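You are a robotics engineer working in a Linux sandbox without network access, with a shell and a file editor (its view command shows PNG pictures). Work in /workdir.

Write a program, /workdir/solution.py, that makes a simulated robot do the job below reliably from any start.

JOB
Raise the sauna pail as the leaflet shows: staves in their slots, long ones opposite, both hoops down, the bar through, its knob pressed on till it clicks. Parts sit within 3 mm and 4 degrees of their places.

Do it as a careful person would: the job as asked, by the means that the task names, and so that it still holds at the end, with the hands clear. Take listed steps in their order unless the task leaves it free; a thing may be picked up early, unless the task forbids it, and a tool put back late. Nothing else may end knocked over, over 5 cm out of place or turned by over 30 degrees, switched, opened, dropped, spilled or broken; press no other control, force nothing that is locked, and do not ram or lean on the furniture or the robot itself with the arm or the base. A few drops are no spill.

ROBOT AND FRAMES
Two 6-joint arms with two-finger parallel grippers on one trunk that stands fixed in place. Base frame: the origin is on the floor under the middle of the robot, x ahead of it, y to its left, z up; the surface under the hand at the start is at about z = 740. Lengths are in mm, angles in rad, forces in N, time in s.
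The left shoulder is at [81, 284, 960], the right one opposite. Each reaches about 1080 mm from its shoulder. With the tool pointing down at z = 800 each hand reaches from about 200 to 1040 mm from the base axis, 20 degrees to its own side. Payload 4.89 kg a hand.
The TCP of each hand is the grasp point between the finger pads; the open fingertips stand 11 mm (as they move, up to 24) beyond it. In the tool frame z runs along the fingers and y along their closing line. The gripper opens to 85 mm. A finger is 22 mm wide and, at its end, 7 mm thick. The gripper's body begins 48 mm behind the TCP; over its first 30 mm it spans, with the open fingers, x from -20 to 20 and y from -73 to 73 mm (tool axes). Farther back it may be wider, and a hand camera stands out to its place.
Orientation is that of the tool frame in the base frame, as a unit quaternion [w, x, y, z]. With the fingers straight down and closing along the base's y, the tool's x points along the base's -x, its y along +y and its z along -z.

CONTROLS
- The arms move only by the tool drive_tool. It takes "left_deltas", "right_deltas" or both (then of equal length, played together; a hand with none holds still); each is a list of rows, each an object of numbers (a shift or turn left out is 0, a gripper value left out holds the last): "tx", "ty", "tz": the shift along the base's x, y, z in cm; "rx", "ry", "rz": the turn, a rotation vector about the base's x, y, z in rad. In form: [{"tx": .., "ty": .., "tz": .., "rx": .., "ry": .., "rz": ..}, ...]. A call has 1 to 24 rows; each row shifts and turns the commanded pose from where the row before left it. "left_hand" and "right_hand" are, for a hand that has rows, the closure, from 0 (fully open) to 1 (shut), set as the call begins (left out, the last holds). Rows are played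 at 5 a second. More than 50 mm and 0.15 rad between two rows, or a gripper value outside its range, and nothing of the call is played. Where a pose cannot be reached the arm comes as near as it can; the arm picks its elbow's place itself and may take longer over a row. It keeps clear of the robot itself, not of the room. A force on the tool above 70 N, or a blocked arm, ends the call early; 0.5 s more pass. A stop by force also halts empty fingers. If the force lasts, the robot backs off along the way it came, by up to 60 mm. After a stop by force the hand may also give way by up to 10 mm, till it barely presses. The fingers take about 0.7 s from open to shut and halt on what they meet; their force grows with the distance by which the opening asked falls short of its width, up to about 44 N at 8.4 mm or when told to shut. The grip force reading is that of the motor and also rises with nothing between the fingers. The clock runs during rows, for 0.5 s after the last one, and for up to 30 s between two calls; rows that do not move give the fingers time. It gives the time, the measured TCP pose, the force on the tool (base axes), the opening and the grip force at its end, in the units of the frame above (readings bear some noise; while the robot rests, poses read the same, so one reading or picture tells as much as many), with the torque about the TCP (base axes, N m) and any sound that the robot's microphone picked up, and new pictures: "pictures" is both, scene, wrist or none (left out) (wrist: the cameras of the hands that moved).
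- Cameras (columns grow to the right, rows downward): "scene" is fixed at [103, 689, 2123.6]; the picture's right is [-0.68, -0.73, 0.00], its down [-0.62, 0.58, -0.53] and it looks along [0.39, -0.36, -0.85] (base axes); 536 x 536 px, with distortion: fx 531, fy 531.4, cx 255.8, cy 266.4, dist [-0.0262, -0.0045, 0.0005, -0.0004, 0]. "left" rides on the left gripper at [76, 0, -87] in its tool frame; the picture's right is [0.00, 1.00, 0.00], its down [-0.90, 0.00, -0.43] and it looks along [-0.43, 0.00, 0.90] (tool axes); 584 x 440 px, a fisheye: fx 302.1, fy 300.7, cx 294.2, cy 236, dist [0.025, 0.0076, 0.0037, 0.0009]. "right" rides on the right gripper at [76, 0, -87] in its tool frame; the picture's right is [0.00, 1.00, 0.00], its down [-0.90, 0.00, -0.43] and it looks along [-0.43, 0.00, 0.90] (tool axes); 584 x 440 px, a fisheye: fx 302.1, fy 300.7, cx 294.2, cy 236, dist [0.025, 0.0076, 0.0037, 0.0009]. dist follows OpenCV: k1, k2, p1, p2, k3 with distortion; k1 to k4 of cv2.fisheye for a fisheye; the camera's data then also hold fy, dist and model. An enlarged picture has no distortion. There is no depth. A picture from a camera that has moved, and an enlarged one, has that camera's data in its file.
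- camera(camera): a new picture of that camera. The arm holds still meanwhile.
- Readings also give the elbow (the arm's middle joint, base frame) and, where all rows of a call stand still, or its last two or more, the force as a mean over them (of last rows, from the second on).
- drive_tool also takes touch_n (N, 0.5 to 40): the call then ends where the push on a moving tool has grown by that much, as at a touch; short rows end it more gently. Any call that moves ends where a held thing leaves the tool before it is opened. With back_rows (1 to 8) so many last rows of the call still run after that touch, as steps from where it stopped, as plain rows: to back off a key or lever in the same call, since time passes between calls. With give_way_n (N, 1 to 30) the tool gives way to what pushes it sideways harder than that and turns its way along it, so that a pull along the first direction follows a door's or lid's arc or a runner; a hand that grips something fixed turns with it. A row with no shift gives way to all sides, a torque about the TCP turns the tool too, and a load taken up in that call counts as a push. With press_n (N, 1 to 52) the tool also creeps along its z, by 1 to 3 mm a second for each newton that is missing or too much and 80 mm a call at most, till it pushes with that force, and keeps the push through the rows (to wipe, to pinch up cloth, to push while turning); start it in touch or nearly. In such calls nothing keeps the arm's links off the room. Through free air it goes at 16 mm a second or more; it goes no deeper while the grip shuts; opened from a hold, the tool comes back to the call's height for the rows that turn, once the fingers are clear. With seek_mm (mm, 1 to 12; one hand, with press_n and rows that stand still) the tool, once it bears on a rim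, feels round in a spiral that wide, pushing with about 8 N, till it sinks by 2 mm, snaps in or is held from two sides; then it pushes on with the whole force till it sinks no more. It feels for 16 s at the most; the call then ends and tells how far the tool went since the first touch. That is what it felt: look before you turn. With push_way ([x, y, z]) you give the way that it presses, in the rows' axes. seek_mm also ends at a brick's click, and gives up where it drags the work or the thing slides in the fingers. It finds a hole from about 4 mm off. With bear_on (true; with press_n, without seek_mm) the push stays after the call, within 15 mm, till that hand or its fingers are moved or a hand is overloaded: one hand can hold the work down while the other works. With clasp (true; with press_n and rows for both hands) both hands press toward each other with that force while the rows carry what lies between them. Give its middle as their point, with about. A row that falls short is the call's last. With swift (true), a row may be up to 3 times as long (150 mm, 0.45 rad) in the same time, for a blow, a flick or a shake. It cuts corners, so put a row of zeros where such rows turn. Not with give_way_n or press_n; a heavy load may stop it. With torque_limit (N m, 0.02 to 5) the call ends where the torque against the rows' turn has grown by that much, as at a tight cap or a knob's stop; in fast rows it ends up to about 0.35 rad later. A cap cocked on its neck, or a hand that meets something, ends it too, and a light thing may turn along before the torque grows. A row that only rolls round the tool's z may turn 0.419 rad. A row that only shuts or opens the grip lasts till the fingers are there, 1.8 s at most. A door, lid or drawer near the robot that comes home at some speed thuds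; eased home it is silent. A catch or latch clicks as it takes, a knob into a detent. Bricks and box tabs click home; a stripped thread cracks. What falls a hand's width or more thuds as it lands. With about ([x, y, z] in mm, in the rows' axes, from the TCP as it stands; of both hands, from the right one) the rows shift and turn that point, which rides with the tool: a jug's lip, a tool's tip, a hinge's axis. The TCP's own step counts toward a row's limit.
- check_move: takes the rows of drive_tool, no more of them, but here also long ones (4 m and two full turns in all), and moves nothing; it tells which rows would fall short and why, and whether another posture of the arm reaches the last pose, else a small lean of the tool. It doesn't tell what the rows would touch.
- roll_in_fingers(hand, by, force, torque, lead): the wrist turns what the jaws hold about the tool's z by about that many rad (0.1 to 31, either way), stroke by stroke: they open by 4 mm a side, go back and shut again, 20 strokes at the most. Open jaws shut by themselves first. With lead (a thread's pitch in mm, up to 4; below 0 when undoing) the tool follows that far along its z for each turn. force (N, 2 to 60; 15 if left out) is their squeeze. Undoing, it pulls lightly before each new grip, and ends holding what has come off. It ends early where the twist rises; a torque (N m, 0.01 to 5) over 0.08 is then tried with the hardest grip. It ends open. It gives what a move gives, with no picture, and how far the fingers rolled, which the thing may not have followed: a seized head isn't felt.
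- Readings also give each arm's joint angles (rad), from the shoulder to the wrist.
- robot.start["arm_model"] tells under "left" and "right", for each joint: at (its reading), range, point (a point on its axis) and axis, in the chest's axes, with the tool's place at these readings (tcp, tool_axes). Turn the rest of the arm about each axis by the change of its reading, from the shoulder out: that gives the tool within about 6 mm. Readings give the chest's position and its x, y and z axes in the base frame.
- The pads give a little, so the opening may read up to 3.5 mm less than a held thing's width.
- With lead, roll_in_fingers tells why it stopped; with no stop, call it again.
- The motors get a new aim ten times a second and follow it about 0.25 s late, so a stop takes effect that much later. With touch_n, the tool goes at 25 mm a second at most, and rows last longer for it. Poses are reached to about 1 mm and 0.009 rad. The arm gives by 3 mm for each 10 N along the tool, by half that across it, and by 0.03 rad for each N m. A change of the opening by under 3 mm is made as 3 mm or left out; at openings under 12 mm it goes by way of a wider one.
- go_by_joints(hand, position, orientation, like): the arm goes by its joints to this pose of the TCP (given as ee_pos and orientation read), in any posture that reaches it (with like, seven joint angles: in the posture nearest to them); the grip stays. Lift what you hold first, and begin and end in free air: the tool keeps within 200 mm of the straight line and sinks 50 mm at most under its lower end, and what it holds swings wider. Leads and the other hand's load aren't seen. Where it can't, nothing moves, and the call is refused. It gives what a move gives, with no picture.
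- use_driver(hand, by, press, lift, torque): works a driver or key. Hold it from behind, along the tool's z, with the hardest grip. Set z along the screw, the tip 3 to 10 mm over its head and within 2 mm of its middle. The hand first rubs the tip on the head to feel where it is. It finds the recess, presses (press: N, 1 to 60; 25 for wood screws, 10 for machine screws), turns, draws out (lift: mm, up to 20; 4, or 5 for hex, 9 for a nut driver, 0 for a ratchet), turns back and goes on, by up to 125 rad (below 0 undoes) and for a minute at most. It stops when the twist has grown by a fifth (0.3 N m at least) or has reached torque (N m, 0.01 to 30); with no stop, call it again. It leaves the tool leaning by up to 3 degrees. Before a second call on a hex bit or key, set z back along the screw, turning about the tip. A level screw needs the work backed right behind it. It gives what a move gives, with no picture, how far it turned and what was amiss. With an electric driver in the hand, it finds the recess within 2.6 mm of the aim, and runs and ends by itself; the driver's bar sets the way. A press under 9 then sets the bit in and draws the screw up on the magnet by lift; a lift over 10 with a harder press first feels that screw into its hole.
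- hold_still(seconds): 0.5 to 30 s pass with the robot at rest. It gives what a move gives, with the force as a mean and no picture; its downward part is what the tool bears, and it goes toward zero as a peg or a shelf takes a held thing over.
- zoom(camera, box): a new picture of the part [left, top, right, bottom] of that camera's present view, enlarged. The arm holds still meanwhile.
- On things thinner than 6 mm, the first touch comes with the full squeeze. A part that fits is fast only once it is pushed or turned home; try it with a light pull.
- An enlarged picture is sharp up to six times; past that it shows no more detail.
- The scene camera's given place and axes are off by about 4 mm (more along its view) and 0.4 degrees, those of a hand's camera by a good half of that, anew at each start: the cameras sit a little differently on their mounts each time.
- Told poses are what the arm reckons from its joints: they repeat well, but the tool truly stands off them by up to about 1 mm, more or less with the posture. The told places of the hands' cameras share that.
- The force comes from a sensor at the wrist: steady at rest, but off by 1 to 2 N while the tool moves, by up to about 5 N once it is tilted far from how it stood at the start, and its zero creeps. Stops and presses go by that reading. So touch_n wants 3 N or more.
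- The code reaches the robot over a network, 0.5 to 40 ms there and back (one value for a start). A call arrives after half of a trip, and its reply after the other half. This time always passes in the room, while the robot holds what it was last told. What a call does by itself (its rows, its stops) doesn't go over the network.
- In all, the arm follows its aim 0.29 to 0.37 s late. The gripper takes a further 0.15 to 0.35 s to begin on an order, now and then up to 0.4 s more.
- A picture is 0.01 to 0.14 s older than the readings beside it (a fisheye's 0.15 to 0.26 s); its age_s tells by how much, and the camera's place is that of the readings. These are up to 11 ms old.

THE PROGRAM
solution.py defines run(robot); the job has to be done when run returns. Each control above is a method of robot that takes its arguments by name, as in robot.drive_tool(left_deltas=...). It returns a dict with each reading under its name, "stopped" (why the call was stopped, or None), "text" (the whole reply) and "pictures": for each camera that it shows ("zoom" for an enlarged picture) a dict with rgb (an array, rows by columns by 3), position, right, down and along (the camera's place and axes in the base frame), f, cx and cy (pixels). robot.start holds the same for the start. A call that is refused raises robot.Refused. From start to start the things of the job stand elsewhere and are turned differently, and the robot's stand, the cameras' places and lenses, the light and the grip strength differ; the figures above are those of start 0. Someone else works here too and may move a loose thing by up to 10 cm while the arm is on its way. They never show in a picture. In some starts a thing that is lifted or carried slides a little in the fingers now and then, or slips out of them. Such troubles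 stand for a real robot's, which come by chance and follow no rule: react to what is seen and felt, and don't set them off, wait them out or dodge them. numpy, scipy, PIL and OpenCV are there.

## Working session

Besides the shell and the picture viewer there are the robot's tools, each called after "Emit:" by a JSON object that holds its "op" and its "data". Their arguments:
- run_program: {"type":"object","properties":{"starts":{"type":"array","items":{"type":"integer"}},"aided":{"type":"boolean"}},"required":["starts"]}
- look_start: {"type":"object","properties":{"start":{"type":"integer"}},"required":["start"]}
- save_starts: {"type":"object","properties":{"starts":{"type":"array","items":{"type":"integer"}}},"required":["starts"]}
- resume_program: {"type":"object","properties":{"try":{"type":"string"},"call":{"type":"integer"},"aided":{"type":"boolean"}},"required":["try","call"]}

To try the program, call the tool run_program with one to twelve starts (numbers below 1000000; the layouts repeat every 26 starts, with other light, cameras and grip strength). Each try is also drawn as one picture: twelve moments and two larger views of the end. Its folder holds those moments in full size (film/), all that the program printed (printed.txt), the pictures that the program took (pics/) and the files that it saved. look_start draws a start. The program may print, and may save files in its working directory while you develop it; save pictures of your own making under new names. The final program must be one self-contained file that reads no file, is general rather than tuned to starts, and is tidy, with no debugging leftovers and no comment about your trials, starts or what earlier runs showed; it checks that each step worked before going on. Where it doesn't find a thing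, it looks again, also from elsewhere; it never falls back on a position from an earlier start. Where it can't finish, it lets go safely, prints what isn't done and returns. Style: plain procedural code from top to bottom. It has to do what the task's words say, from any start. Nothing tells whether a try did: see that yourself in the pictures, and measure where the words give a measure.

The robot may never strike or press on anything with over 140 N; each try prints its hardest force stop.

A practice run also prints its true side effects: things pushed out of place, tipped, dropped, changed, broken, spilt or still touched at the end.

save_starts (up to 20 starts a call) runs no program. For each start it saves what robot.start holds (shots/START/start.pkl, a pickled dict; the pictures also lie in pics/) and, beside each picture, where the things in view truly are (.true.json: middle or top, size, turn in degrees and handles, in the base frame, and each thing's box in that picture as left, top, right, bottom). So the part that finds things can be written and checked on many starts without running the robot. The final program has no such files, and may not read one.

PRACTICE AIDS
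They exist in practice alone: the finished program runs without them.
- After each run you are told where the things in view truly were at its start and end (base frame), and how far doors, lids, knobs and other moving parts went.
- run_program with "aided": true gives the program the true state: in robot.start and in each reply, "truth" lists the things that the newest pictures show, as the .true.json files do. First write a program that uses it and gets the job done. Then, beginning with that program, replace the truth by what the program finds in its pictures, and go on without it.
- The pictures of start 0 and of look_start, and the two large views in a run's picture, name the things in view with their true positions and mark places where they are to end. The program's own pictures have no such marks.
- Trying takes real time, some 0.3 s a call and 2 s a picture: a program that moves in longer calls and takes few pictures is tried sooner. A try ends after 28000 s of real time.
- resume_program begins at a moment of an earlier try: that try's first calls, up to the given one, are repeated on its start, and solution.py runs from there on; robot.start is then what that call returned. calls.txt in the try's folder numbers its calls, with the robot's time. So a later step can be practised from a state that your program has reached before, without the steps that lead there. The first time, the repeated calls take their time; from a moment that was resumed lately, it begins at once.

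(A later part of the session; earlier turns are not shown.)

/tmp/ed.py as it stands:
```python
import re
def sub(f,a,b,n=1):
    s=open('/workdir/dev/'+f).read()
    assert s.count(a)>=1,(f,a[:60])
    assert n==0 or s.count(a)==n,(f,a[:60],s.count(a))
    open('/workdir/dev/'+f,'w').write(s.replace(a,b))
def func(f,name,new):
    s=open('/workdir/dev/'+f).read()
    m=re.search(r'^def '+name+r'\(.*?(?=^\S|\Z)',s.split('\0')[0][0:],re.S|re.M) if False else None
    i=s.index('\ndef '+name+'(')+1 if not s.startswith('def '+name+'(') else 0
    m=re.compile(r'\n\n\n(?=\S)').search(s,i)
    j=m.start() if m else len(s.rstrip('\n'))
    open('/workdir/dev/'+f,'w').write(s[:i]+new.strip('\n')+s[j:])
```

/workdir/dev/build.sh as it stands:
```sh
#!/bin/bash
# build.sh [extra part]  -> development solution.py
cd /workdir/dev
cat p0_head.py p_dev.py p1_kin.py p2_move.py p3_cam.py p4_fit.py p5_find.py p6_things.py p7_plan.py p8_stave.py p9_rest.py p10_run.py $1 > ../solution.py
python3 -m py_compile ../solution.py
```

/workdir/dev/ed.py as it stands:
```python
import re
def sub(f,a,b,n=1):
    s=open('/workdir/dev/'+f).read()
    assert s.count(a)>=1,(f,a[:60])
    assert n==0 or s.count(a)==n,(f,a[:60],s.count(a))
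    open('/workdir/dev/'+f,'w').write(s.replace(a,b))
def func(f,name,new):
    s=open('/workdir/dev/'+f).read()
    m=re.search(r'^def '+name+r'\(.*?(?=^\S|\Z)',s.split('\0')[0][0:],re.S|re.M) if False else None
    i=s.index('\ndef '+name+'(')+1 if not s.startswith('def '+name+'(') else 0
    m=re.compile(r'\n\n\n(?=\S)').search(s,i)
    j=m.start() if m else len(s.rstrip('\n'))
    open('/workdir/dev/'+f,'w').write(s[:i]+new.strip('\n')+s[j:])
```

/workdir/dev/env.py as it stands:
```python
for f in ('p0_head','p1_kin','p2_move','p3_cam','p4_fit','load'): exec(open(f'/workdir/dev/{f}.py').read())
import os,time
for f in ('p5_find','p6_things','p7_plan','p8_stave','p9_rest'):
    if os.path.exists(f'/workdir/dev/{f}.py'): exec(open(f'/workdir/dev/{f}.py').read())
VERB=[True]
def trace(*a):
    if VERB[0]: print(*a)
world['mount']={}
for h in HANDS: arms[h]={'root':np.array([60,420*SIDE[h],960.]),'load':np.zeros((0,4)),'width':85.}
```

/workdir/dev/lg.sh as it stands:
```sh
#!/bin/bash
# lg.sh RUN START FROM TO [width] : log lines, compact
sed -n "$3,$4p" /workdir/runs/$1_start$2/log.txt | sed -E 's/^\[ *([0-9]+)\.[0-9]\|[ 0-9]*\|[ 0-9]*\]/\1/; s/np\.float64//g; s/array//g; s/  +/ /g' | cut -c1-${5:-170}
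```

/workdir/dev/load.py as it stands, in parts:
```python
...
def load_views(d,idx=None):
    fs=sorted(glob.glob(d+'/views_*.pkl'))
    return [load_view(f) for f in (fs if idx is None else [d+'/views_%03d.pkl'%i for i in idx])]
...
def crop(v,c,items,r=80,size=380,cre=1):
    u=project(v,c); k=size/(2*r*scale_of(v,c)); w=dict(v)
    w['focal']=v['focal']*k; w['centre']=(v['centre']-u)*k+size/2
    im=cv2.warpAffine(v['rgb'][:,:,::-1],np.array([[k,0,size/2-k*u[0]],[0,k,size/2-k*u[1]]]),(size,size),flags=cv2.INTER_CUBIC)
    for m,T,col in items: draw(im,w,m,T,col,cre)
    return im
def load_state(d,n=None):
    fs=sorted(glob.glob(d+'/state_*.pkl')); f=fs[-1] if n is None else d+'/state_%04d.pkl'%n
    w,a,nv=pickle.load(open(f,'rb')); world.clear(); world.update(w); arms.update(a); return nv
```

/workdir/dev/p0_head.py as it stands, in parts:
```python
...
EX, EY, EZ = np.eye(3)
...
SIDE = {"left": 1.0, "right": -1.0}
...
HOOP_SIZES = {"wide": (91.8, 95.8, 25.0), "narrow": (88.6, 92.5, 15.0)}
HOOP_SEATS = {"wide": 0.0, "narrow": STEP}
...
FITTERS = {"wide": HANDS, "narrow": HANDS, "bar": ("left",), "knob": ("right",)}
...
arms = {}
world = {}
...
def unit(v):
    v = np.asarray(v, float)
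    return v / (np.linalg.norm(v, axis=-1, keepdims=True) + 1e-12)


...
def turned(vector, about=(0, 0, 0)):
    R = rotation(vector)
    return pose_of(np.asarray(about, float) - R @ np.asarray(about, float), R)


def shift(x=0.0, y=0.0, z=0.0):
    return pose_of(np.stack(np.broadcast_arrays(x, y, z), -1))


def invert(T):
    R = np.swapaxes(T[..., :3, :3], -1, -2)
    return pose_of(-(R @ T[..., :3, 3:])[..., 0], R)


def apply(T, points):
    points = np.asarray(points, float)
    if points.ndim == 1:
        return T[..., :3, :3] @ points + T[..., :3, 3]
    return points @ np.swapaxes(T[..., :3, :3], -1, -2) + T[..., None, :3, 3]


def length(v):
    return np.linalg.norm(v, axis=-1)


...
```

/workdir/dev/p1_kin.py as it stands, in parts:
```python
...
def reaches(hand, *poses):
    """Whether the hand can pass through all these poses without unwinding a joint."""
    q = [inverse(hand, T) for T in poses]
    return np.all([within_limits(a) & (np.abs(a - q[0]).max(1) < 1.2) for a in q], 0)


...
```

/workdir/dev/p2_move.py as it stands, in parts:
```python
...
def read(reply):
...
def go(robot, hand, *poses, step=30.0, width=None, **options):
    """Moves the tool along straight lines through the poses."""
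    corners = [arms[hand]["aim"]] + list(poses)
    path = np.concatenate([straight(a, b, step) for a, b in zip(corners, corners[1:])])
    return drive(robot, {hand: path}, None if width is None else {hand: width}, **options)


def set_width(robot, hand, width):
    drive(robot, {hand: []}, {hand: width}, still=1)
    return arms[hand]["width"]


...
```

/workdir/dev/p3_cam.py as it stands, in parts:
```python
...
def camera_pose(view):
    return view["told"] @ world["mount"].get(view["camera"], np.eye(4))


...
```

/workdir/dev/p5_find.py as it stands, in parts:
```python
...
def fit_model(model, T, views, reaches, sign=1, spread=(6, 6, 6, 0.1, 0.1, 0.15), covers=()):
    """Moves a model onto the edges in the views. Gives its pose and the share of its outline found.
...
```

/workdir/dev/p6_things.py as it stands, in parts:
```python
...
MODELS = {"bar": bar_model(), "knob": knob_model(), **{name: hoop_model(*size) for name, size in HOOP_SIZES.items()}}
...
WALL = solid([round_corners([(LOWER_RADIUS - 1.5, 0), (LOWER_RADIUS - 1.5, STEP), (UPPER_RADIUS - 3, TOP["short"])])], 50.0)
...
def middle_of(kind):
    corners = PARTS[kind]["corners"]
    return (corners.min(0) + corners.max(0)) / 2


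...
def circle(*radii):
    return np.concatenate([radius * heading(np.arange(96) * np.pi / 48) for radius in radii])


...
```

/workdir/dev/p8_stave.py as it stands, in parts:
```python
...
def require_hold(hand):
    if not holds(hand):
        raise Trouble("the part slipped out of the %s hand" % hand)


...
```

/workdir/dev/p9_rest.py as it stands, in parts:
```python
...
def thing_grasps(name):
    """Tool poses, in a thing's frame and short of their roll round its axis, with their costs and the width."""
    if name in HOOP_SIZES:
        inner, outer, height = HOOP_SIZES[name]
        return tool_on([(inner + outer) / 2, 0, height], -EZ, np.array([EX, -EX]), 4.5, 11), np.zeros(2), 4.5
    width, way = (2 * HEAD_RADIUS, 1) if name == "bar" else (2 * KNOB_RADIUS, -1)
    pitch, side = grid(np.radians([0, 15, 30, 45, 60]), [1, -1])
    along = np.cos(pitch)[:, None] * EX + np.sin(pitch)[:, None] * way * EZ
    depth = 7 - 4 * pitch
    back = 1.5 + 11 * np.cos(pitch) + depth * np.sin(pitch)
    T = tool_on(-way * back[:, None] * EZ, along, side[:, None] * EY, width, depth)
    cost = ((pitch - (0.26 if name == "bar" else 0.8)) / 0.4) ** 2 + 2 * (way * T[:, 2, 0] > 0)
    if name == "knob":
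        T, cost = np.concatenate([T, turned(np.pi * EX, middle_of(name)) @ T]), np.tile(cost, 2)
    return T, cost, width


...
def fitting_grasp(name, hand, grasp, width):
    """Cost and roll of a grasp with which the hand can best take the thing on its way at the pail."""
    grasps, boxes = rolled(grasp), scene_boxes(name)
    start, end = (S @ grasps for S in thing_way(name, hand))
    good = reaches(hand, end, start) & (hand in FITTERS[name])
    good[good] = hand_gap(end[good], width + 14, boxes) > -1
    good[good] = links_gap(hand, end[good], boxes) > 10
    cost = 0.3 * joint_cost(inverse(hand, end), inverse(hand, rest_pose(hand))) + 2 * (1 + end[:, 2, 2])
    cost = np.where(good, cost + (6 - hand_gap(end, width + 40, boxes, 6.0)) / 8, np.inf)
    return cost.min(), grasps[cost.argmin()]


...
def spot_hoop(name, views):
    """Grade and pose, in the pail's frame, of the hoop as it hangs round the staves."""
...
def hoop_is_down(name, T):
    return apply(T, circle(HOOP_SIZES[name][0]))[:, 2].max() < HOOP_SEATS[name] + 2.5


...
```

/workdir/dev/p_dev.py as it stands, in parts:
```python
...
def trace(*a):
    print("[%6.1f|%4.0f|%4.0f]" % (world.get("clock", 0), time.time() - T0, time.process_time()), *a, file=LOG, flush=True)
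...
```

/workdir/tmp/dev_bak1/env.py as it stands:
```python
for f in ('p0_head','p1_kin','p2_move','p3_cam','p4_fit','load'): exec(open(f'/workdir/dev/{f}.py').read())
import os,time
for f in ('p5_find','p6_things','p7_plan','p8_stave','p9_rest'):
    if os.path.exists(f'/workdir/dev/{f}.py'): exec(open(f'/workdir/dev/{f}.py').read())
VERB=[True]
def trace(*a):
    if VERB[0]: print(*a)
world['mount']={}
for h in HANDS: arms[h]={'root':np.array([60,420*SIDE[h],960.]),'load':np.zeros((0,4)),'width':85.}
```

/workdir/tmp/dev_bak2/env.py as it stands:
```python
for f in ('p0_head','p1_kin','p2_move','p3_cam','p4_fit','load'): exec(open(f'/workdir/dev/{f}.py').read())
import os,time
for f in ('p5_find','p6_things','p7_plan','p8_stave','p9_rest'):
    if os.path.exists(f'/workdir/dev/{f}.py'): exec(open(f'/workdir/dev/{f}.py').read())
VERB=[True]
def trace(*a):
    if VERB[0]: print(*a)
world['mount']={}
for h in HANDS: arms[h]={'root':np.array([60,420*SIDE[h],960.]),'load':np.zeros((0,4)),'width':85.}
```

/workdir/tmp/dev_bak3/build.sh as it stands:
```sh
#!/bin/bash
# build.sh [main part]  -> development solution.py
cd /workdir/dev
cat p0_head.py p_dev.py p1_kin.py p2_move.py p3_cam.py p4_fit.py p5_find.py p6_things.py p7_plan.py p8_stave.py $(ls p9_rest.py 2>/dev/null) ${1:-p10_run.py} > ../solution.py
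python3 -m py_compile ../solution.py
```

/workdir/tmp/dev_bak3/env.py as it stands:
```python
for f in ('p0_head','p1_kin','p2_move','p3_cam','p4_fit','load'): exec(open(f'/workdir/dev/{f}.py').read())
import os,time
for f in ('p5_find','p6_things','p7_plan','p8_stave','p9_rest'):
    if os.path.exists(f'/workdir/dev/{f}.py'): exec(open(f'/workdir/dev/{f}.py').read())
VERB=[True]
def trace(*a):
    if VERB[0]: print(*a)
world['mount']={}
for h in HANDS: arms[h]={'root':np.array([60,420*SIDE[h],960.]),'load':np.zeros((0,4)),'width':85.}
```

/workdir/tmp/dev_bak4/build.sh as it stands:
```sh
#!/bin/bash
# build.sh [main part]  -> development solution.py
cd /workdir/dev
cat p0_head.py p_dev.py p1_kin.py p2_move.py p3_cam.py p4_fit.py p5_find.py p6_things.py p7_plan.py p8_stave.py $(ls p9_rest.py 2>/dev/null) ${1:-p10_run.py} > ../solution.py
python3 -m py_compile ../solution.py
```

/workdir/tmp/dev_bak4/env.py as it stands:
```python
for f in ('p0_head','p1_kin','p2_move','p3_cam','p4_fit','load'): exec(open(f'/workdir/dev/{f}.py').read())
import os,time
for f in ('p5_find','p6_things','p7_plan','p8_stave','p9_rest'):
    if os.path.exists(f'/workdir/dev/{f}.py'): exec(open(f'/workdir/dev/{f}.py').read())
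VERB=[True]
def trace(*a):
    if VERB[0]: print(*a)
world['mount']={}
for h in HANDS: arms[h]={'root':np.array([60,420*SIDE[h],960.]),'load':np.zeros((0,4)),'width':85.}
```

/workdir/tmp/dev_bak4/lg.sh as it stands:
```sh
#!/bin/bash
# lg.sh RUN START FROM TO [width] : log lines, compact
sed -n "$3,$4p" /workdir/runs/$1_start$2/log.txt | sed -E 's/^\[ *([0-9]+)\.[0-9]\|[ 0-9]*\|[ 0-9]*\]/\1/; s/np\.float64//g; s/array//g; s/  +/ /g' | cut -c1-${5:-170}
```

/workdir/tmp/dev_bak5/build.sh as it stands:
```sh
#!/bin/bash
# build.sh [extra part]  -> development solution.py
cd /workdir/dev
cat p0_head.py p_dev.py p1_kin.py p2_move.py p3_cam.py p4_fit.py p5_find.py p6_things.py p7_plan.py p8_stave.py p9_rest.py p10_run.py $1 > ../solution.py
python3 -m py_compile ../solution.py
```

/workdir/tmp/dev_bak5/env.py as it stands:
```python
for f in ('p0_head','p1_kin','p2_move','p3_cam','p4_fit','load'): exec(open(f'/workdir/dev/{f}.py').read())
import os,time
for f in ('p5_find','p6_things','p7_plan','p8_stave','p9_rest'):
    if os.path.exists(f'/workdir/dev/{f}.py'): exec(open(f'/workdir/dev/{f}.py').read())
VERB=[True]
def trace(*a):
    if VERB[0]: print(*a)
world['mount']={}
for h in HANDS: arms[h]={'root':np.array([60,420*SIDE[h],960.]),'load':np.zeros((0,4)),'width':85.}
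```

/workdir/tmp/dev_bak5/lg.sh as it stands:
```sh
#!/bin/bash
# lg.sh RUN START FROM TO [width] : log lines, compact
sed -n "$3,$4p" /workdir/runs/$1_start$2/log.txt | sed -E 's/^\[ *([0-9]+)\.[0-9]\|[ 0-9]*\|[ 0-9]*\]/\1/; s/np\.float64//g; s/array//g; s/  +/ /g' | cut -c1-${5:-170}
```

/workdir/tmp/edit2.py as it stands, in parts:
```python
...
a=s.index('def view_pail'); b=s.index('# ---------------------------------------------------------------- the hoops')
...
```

View /workdir/runs/021_start39/film.png

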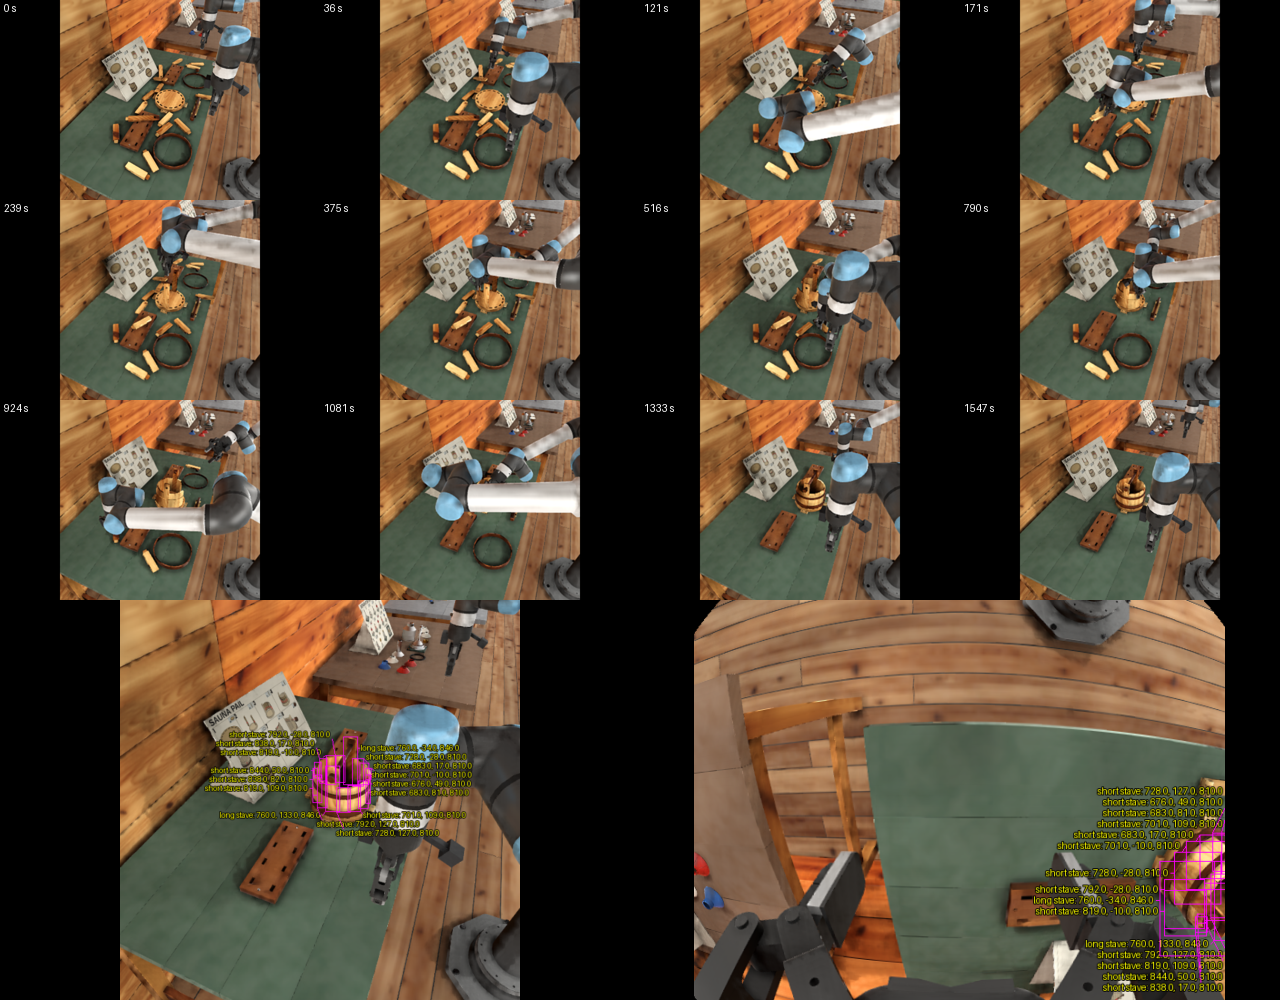

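```bash
cd /workdir; grep -h "bar views\| ear " runs/020_start39/log.txt | tail -4 | cut -c20-120; for d in runs/020_start* runs/021_start39; do grep -h "hoop \(wide\|narrow\)" $d/log.txt | sed -E 's/.*hoop (.)[a-z]* views ([0-9]+) \[\(([0-9.]+), (-?[0-9]+)\), \(([0-9.]+), (-?[0-9]+)\).*\] \[(.*)\]/\1\2 \3 \5 \7/; s/  +/ /g' | awk -v d=${d: -2} '{printf "%s %s/%s t=%.0f z=%.1f | ", $1,$2,$3, sqrt($4*$4+$5*$5)*100, $9} END {print d}'; done
```

```text
   ear 1 0.89 [ 0.   -0.06  0.19]
   ear 1 0.8 [ 0.2  -4.02  1.33]
   bar views 259 0.73 head [ -0.27  99.16 152.57] tip [ -0.41 -88.84 152.17]
   ear 1 0.72 [ 0.51  3.74 -0.75]
w210 0.57/0.53 t=2 z=0.1 | n220 0.6/0.6 t=1 z=73.1 | w259 0.57/0.57 t=2 z=-0.1 | n259 0.61/0.62 t=1 z=72.9 | 38
w227 0.54/0.55 t=3 z=-0.7 | n237 0.59/0.59 t=0 z=73.1 | 39
w232 0.55/0.43 t=2 z=-0.9 | n242 0.57/0.57 t=0 z=72.3 | w279 0.57/0.51 t=2 z=-0.3 | n279 0.61/0.61 t=1 z=72.7 | 40
w229 0.56/0.53 t=2 z=-0.3 | n239 0.58/0.58 t=0 z=73.0 | w282 0.54/0.57 t=3 z=0.3 | w286 0.53/0.56 t=4 z=-0.6 | w290 0.54/0.59 t=4 z=0.5 | w294 0.54/0.62 t=3 z=0.8 | w298 0.55/0.59 t=3 z=0.3 | w302 0.54/0.59 t=3 z=-0.4 | n302 0.59/0.59 t=0 z=73.0 | w309 0.58/0.56 t=0 z=0.1 | n309 0.59/0.59 t=1 z=73.0 | 41
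w223 0.63/0.59 t=0 z=-0.1 | n233 0.6/0.6 t=0 z=72.8 | w270 0.59/0.58 t=1 z=-0.6 | n270 0.63/0.63 t=0 z=72.9 | w277 0.57/0.55 t=1 z=-0.5 | n277 0.59/0.59 t=1 z=72.5 | 42
43
w220 0.53/0.53 t=3 z=-1.2 | n230 0.59/0.59 t=0 z=72.6 | w331 0.54/0.55 t=4 z=-0.3 | w335 0.5/0.53 t=3 z=-0.4 | w339 0.55/0.54 t=2 z=-0.7 | n339 0.6/0.6 t=0 z=72.7 | 44
w217 0.63/0.55 t=1 z=-0.5 | n227 0.62/0.62 t=0 z=72.7 | w264 0.63/0.57 t=0 z=-0.3 | n264 0.63/0.63 t=1 z=72.9 | 45
w230 0.61/0.59 t=0 z=-0.2 | n240 0.65/0.64 t=0 z=73.0 | w279 0.59/0.57 t=1 z=0.1 | n279 0.61/0.61 t=0 z=73.2 | 46
w207 0.61/0.57 t=0 z=-0.4 | n217 0.6/0.59 t=1 z=73.0 | w270 0.64/0.6 t=1 z=-0.3 | n270 0.6/0.6 t=0 z=73.1 | w277 0.62/0.59 t=0 z=-0.1 | n277 0.6/0.6 t=0 z=73.1 | 47
w239 0.57/0.57 t=3 z=-0.3 | n249 0.6/0.6 t=0 z=73.0 | w286 0.57/0.57 t=1 z=0.6 | n286 0.63/0.62 t=0 z=73.1 | 48
49
w19 0.56/0.57 t=3 z=-0.4 | w23 0.55/0.56 t=4 z=-1.2 | w27 0.58/0.52 t=1 z=0.3 | n27 0.59/0.59 t=0 z=73.2 | w34 0.56/0.51 t=1 z=-0.1 | n34 0.61/0.61 t=0 z=72.9 | w41 0.58/0.58 t=3 z=-0.8 | n41 0.58/0.58 t=0 z=73.0 | 39
```

```bash
cd /workdir; cat > tmp/th.py <<'E'
exec(open('/workdir/dev/env.py').read())
d='/workdir/runs/021_start39'
load_state(d)
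V=load_views(d,[19,20,21,22])
g,T=spot_hoop('wide',V)
ims=[crop(v,np.array([0,0,40.]),[(MODELS['wide'],T,(0,255,0))],120,480,0) for v in V]
cv2.imwrite('tmp/a.png',np.vstack([np.hstack(ims[:2]),np.hstack(ims[2:])]))
E
python3 tmp/th.py
```

```text
hoop wide views 19 [(0.0, 0), (0.0, 12), (0.0, 33), (0.0, 36), (0.0, 60), (0.0, 87), (0.0, 96), (0.0, 114), (0.0, 129), (0.0, 159), (0.0, 177)] [0. 0. 1. 0. 0. 0.]
```

View /workdir/tmp/a.png

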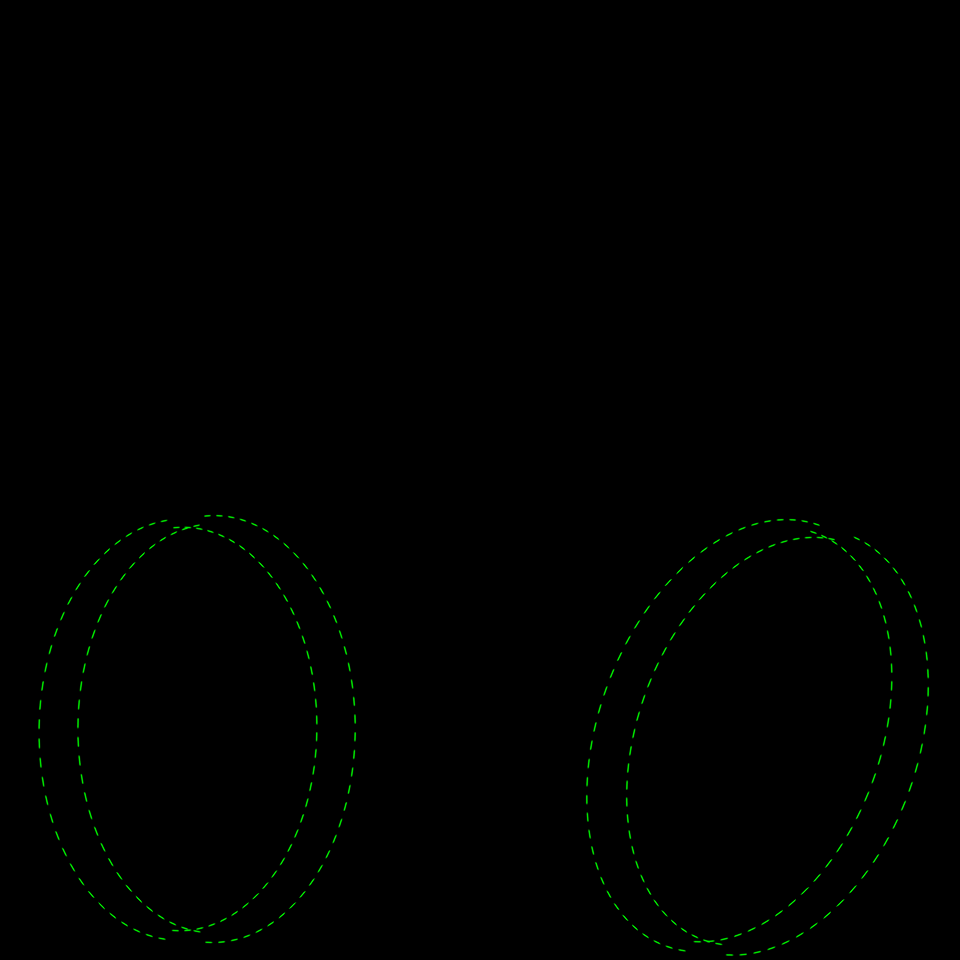

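```bash
cd /workdir; cat > tmp/th.py <<'E'
exec(open('/workdir/dev/env.py').read())
d='/workdir/runs/020_start41'
load_state(d)
V=load_views(d,[294,295,296,297])
for v in V: v['told']=invert(world['bases'][v['camera']])@v['told']
g,T=spot_hoop('wide',V)
ims=[crop(v,np.array([0,0,30.]),[(MODELS['wide'],T,(0,255,0))],110,480,0) for v in V]
cv2.imwrite('tmp/a.png',np.vstack([np.hstack(ims[:2]),np.hstack(ims[2:])]))
E
python3 tmp/th.py
```

```text
hoop wide views 294 [(0.54, 0), (0.62, 1), (0.26, 19), (0.25, 51), (0.3, 70), (0.3, 75), (0.34, 98), (0.35, 123), (0.36, 126), (0.37, 144), (0.38, 171)] [ 0.01 -0.03  1.   -1.28 -0.81  0.8 ]
```

View /workdir/tmp/a.png

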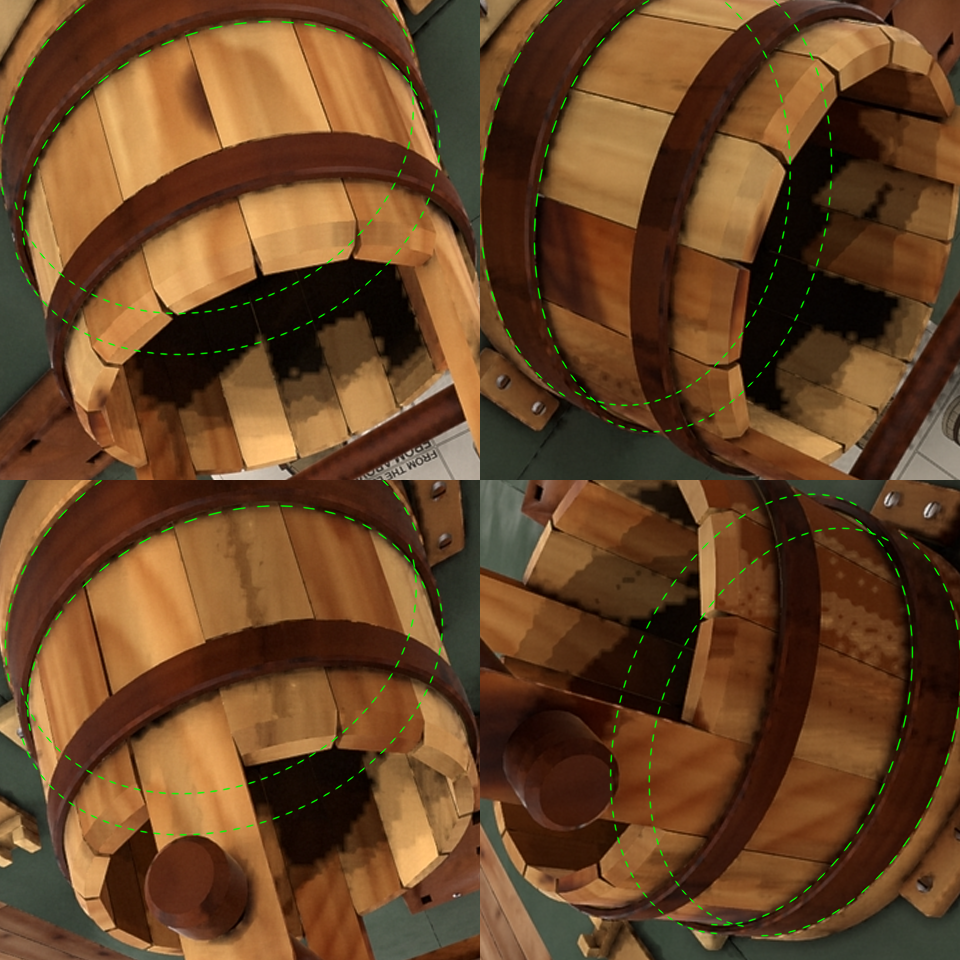

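```bash
cd /workdir; cat > tmp/th2.py <<'E'
exec(open('/workdir/dev/env.py').read())
import re
VERB[0]=False
res={}
for d in sorted(glob.glob('/workdir/runs/020_start*'))+['/workdir/runs/021_start39']:
    L=re.findall(r'hoop (wide|narrow) views (\d+)',open(d+'/log.txt').read())
    if not L: continue
    load_state(d)
    for name,n in L:
        V=load_views(d,range(int(n),int(n)+4))
        for v in V: v['told']=invert(world['bases'][v['camera']])@v['told']
        for key,(sign,sp) in {'old':(0,3),'sign':(-0.7,3),'tight':(0,0.03),'both':(-0.7,0.03),'mid':(-0.7,0.1)}.items():
            fits=[fit_model(MODELS[name],shift(z=HOOP_SEATS[name]+z)@turned(t*EX),V,(4,2.5,1.5,1.0),sign,(sp,sp,3,0.05,0.05,0.001),[(WALL,np.eye(4))]) for z,t in ((0,0),(2,0.04))]
            T,g=max(fits,key=lambda f:f[1])
            res.setdefault((name,key),[]).append((g,apply(T,circle(HOOP_SIZES[name][0]))[:,2].max()-HOOP_SEATS[name]))
for k,r in res.items():
    r=np.array(r); print(k,len(r),'grade',r[:,0].min().round(2),r[:,0].mean().round(2),'high',np.sort(r[:,1])[[0,len(r)//2,-5,-2,-1]])
E
python3 tmp/th2.py
```

```text
('wide', 'old') 34 grade 0.52 0.58 high [-0.31  1.23  2.7   3.24  3.5 ]
('wide', 'sign') 34 grade 0.49 0.56 high [-0.14  2.04  2.72  2.92  3.54]
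('wide', 'tight') 34 grade 0.48 0.57 high [-0.24  0.49  2.88  3.82  4.19]
('wide', 'both') 34 grade 0.47 0.54 high [-0.16  1.15  2.45  3.87  4.14]
('wide', 'mid') 34 grade 0.48 0.54 high [-0.15  1.12  2.39  3.67  3.8 ]
('narrow', 'old') 25 grade 0.58 0.6 high [-0.57  0.33  0.53  0.79  0.88]
('narrow', 'sign') 25 grade 0.57 0.59 high [-0.64  0.32  0.55  0.83  0.91]
('narrow', 'tight') 25 grade 0.54 0.59 high [-0.44  0.68  1.19  1.36  1.97]
('narrow', 'both') 25 grade 0.54 0.58 high [-0.44  0.76  1.15  1.37  1.96]
('narrow', 'mid') 25 grade 0.54 0.58 high [-0.34  0.63  0.98  1.31  1.86]
```

```bash
cd /workdir; cat > tmp/th.py <<'E'
exec(open('/workdir/dev/env.py').read())
d='/workdir/runs/020_start41'
load_state(d)
ims=[]
for n0 in (294,309):
  V=load_views(d,range(n0,n0+4))
  for v in V:
    v['told']=invert(world['bases'][v['camera']])@v['told']
    e=camera_pose(v)[:3,3]; c=unit(e*[1,1,0])*94+10*EZ
    print(v['n'],v['camera'],e)
    ims.append(crop(v,c,[(MODELS['wide'],np.eye(4),(0,255,0))],45,320,1))
cv2.imwrite('tmp/a.png',np.vstack([np.hstack(ims[:4]),np.hstack(ims[4:])]))
E
python3 tmp/th.py; grep -n "pressed\|upright" runs/020_start41/log.txt | cut -c20-140
```

```text
294 left [-219.59  131.12  237.44]
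295 right [-218.25 -131.56  234.97]
296 left [ 60.11 248.9  236.49]
297 right [  58.52 -249.68  234.92]
309 left [-221.12  130.41  236.01]
310 right [-218.24 -131.46  235.69]
311 left [ 57.33 249.3  236.54]
312 right [  59.22 -249.68  235.31]
17]    pressed left [146.25  10.  ] stroke 7.773999401099275 left 0.0 [-2.9  1.6  8.9]
18]    pressed left [123.75  10.  ] stroke 7.769821431830671 left 0.0 [-2.1  1.8  8.5]
18]    pressed left [123.75  10.  ] stroke 8.549245379894785 left 0.0 [-2.7  1.4  8.2]
19]    pressed left [56.25 10.  ] stroke 7.32523872182372 left 0.0 [-2.4  2.   9. ]
20]    pressed left [146.25  10.  ] stroke 7.581611346657596 left 0.0 [-2.3  2.1  8. ]
21]    upright 0 10.4 [0.1 0.7 0.8] [-0.01  0.85 -0.39]
```

View /workdir/tmp/a.png

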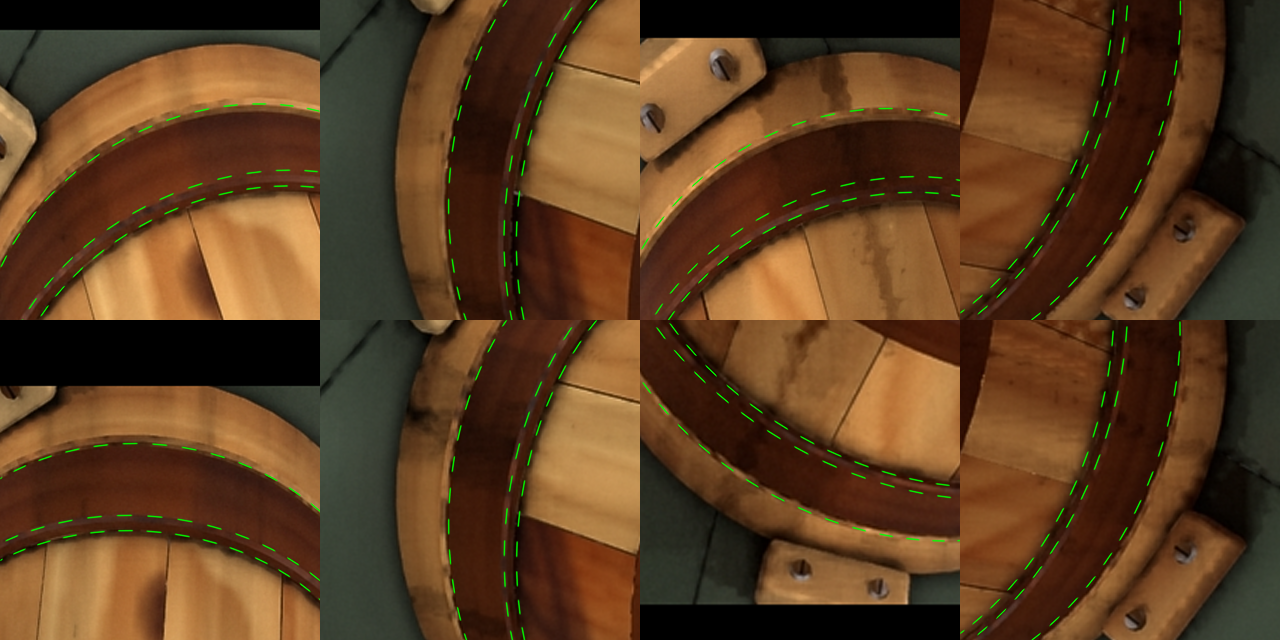

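```bash
cd /workdir; cat > tmp/edit7.py <<'E'
import sys; sys.path.insert(0,'/workdir/dev')
from ed import sub, func
sub('p9_rest.py','''    return apply(T, circle(HOOP_SIZES[name][0]))[:, 2].max() < HOOP_SEATS[name] + 2.5''','''    return T[2, 3] < HOOP_SEATS[name] + 2 and length(T[:2, 2]) < 0.06''')
sub('p9_rest.py','''    good = reaches(hand, end, start) & (hand in FITTERS[name])
''','''    good = reaches(hand, end, start) & (hand in FITTERS[name]) & (SIDE[hand] * end[:, 1, 2] < 0.2)
''')
sub('p9_rest.py','''np.concatenate([T, turned(np.pi * EX, middle_of(name)) @ T]), np.tile(cost, 2)''','''np.concatenate([T, turned(np.pi * EX, middle_of(name)) @ T[2:]]), np.append(cost, cost[2:])''')
E
python3 tmp/edit7.py; dev/build.sh e9.py
```

```text
(no output)
```

Emit:
{"op": "resume_program", "data": {"try": "020_start39", "call": 901}}

```text
start 39: the program ran to its end; ended at 1454 s after 96 calls; force stops 0; side effects: none; picture: runs/022_start39/film.png
truly, at the start (base frame, mm): long stave middle [940.0, -245.0, 747.0], turned -14.0 degrees; short stave middle [701.0, -469.0, 747.0], turned -66.0 degrees; short stave middle [870.0, -44.0, 753.0], turned -88.0 degrees; short stave middle [861.0, -451.0, 747.0], turned 160.0 degrees; short stave middle [904.0, -130.0, 763.0], turned 0.0 degrees; short stave middle [721.0, -414.0, 747.0], turned 85.0 degrees; short stave middle [556.0, -77.0, 747.0], turned -82.0 degrees; short stave middle [907.0, 53.0, 747.0], turned -14.0 degrees; long stave middle [848.0, 275.0, 768.0], turned -17.0 degrees; short stave middle [708.0, 486.0, 747.0], turned -128.0 degrees; short stave middle [712.0, 285.0, 747.0], turned 80.0 degrees; short stave middle [622.0, 225.0, 747.0], turned -123.0 degrees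; short stave middle [738.0, 558.0, 747.0], turned 83.0 degrees; short stave middle [901.0, 179.0, 747.0], turned 177.0 degrees; short stave middle [943.0, 413.0, 747.0], turned 33.0 degrees; short stave middle [731.0, 216.0, 747.0], turned -15.0 degrees
truly, at the end (base frame, mm): long stave middle [760.0, 133.0, 845.0], turned 90.0 degrees; short stave middle [701.0, 109.0, 810.0], turned 135.0 degrees; short stave middle [792.0, 127.0, 810.0], turned 68.0 degrees; short stave middle [728.0, -28.0, 810.0], turned -112.0 degrees; short stave middle [819.0, 109.0, 810.0], turned 45.0 degrees; short stave middle [701.0, -10.0, 810.0], turned -135.0 degrees; short stave middle [844.0, 50.0, 810.0], turned 0.0 degrees; short stave middle [819.0, -10.0, 810.0], turned -45.0 degrees; long stave middle [760.0, -35.0, 845.0], turned -90.0 degrees; short stave middle [683.0, 17.0, 810.0], turned -157.0 degrees; short stave middle [838.0, 17.0, 810.0], turned -23.0 degrees; short stave middle [838.0, 82.0, 810.0], turned 23.0 degrees; short stave middle [682.0, 81.0, 810.0], turned 157.0 degrees; short stave middle [792.0, -28.0, 810.0], turned -67.0 degrees; short stave middle [676.0, 49.0, 810.0], turned 180.0 degrees; short stave middle [728.0, 127.0, 810.0], turned 113.0 degrees
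The pail is raised.
```

```bash
cd /workdir; dev/lg.sh 022 39 1 200 170 | grep -v -E "press |trim" | head -50
```

```text
1316 === knob calls 901
1321 thing knob 0.11 (([ 672.28, -378.8 , 742.12]), ([-0.16, -0.01, 0.99])) [0.11 0. ] 1
1328 thing knob 0.86 (([ 613.54, -256.42, 759.39]), ([ 0.03, -0.05, -1. ])) [0.86 0.85 0.62 0.62] 4
1334 thing knob 0.92 (([ 613.94, -257.03, 759.85]), ([ 0., -0., -1.])) [0.92 0.92 0.89 0.64] 7
1334 pick right knob [ 613.96 -257.04 749.85] 15.4 (([-0.39, 0.59, -0.71]), ([-0.39, 0.59, 0.71])) 48.0
1338 check view 10 0.94 [ 0.12 -0.14 0.03]
1344 shut 25.6 [ 2.2 -1.2 -0.3]
1346 park right [ 688.28 -256.28 767.82] [-0.35 -0.61 -0.71] [-0.5 -0.87 0. ]
1355 touched right left 4.7 [-1.3 -0.2 0.5]
1363 thing knob 0.86 (([ 684.11, -261.61, 752.82]), ([-0.5 , -0.87, 0.02])) [0.86 0.86 0.72 0.72] 11
1363 pick right knob [ 679.11 -270.27 753.04] 1.6 (([ 0.35, 0.6 , -0.72]), ([-0.36, -0.63, -0.69])) 48.0
1370 check view 14 0.95 [ 0.69 -0.55 0.13]
1375 shut 25.6 [0.4 0.6 0.4]
1377 bring knob right 1.1 [760.52 -64.22 931.63] [ 0. 0.71 -0.71] [ 0.07 0.69 1.4 2.16 0.79 -1.47]
1381 held right right views 15 knob 0.89 [ 0. -0.11 -1.3 ] [-0.83 0.81 0. ] w 25.6 [0.92 0.79]
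1388 bar views 17 0.76 head [ -0.68 99.12 152.29] tip [ -0.81 -88.88 153.08]
1388 ear 1 0.76 [ 0.09 3.84 -0.17]
1396 fingers left [-0.67 -0.72 0.16] [-0.2 1. 0. ]
1401 started [0. 0.] [ 0.25 -0.31 -10.98] [ 1.5 -3. -0.9] [ 0.2 3.2 -0.4]
1410 touched right left 1.5 [-0.3 -1.1 -0.4]
1410 fingers right [ 0.62 -2.53 0.09] [-0.3 -1.1 -0.4]
1413 TEXT ['heard: snap'] {}
1416 === knob calls 974
1427 bar views 20 0.71 head [ -0.12 88.05 152.82] tip [ -0.33 -99.95 152.2 ]
1427 knob 0.75 [ -0.37 -0.29 177.98]
1427 === pail calls 981
1442 hoop wide views 23 [(0.54, 0), (0.55, -1), (0.27, 18), (0.23, 50), (0.28, 71), (0.31, 77), (0.29, 98), (0.28, 121), (0.3, 126), (0.3, 144), (0.34, 174)] [ 0.04 0. 1.
1442 hoop narrow views 23 [(0.61, 73), (0.61, 73), (0.37, 85), (0.27, 100), (0.31, 116), (0.32, 121), (0.33, 132), (0.31, 136), (0.37, 152), (0.32, 160), (0.35, 175)] [-0
1450 bar views 27 0.66 head [ 0.29 88.82 151.98] tip [ -2.43 -99.16 153.33]
1450 knob 0.73 [ 0.67 1.52 178.55]
1450 ear 0 0.74 [-0.14 -0.08 0.92]
1450 ear 1 0.84 [ 0.12 -0.65 -0.46]
1453 END 997
```

```bash
cd /workdir; cat > dev/e10.py <<'E'


real_bring = bring
DROPS = {}
def bring(robot, name):
    hand, grasp = real_bring(robot, name)
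    if DROPS.get(name):
        off = DROPS[name].pop(0)
        go(robot, hand, shift(z=off[2]) @ arms[hand]["aim"])
        go(robot, hand, shift(off[0], off[1]) @ arms[hand]["aim"])
        set_width(robot, hand, 60)
        trace("DROPPED", name, off)
        require_hold(hand)
    return hand, grasp
E
echo '{"dir":"020_start39","code":"DROPS.update(wide=[(-20,60,0),(-110,-40,0)],narrow=[(-45,-10,0),(15,-120,0)],bar=[(-40,-150,70)],knob=[(0,-60,0)])"}' > dev/e9.json; dev/build.sh "e9.py e10.py"
```

```text
(no output)
```

Emit:
{"op": "resume_program", "data": {"try": "020_start39", "call": 747}}

```text
start 39: the program ran to its end; ended at 3107 s after 2108 calls; force stops 0; side effects: none; picture: runs/023_start39/film.png
truly, at the start (base frame, mm): long stave middle [940.0, -245.0, 747.0], turned -14.0 degrees; short stave middle [701.0, -469.0, 747.0], turned -66.0 degrees; short stave middle [870.0, -44.0, 753.0], turned -88.0 degrees; short stave middle [861.0, -451.0, 747.0], turned 160.0 degrees; short stave middle [904.0, -130.0, 763.0], turned 0.0 degrees; short stave middle [721.0, -414.0, 747.0], turned 85.0 degrees; short stave middle [556.0, -77.0, 747.0], turned -82.0 degrees; short stave middle [907.0, 53.0, 747.0], turned -14.0 degrees; long stave middle [848.0, 275.0, 768.0], turned -17.0 degrees; short stave middle [708.0, 486.0, 747.0], turned -128.0 degrees; short stave middle [712.0, 285.0, 747.0], turned 80.0 degrees; short stave middle [622.0, 225.0, 747.0], turned -123.0 degrees; short stave middle [738.0, 558.0, 747.0], turned 83.0 degrees; short stave middle [901.0, 179.0, 747.0], turned 177.0 degrees; short stave middle [943.0, 413.0, 747.0], turned 33.0 degrees; short stave middle [731.0, 216.0, 747.0], turned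 -15.0 degrees
truly, at the end (base frame, mm): long stave middle [760.0, 129.0, 846.0], turned 90.0 degrees; short stave middle [700.0, 109.0, 810.0], turned 135.0 degrees; short stave middle [792.0, 127.0, 811.0], turned 68.0 degrees; short stave middle [728.0, -28.0, 810.0], turned -112.0 degrees; short stave middle [819.0, 109.0, 810.0], turned 45.0 degrees; short stave middle [701.0, -10.0, 810.0], turned -135.0 degrees; short stave middle [844.0, 50.0, 810.0], turned 0.0 degrees; short stave middle [819.0, -9.0, 810.0], turned -45.0 degrees; long stave middle [760.0, -34.0, 845.0], turned -90.0 degrees; short stave middle [683.0, 17.0, 810.0], turned -157.0 degrees; short stave middle [838.0, 18.0, 810.0], turned -24.0 degrees; short stave middle [837.0, 82.0, 810.0], turned 23.0 degrees; short stave middle [682.0, 81.0, 810.0], turned 157.0 degrees; short stave middle [793.0, -28.0, 810.0], turned -67.0 degrees; short stave middle [676.0, 49.0, 810.0], turned 179.0 degrees; short stave middle [728.0, 127.0, 811.0], turned 112.0 degrees
Stopped, as the bar wasn't found. Not done: bar, knob, whole pail.
```

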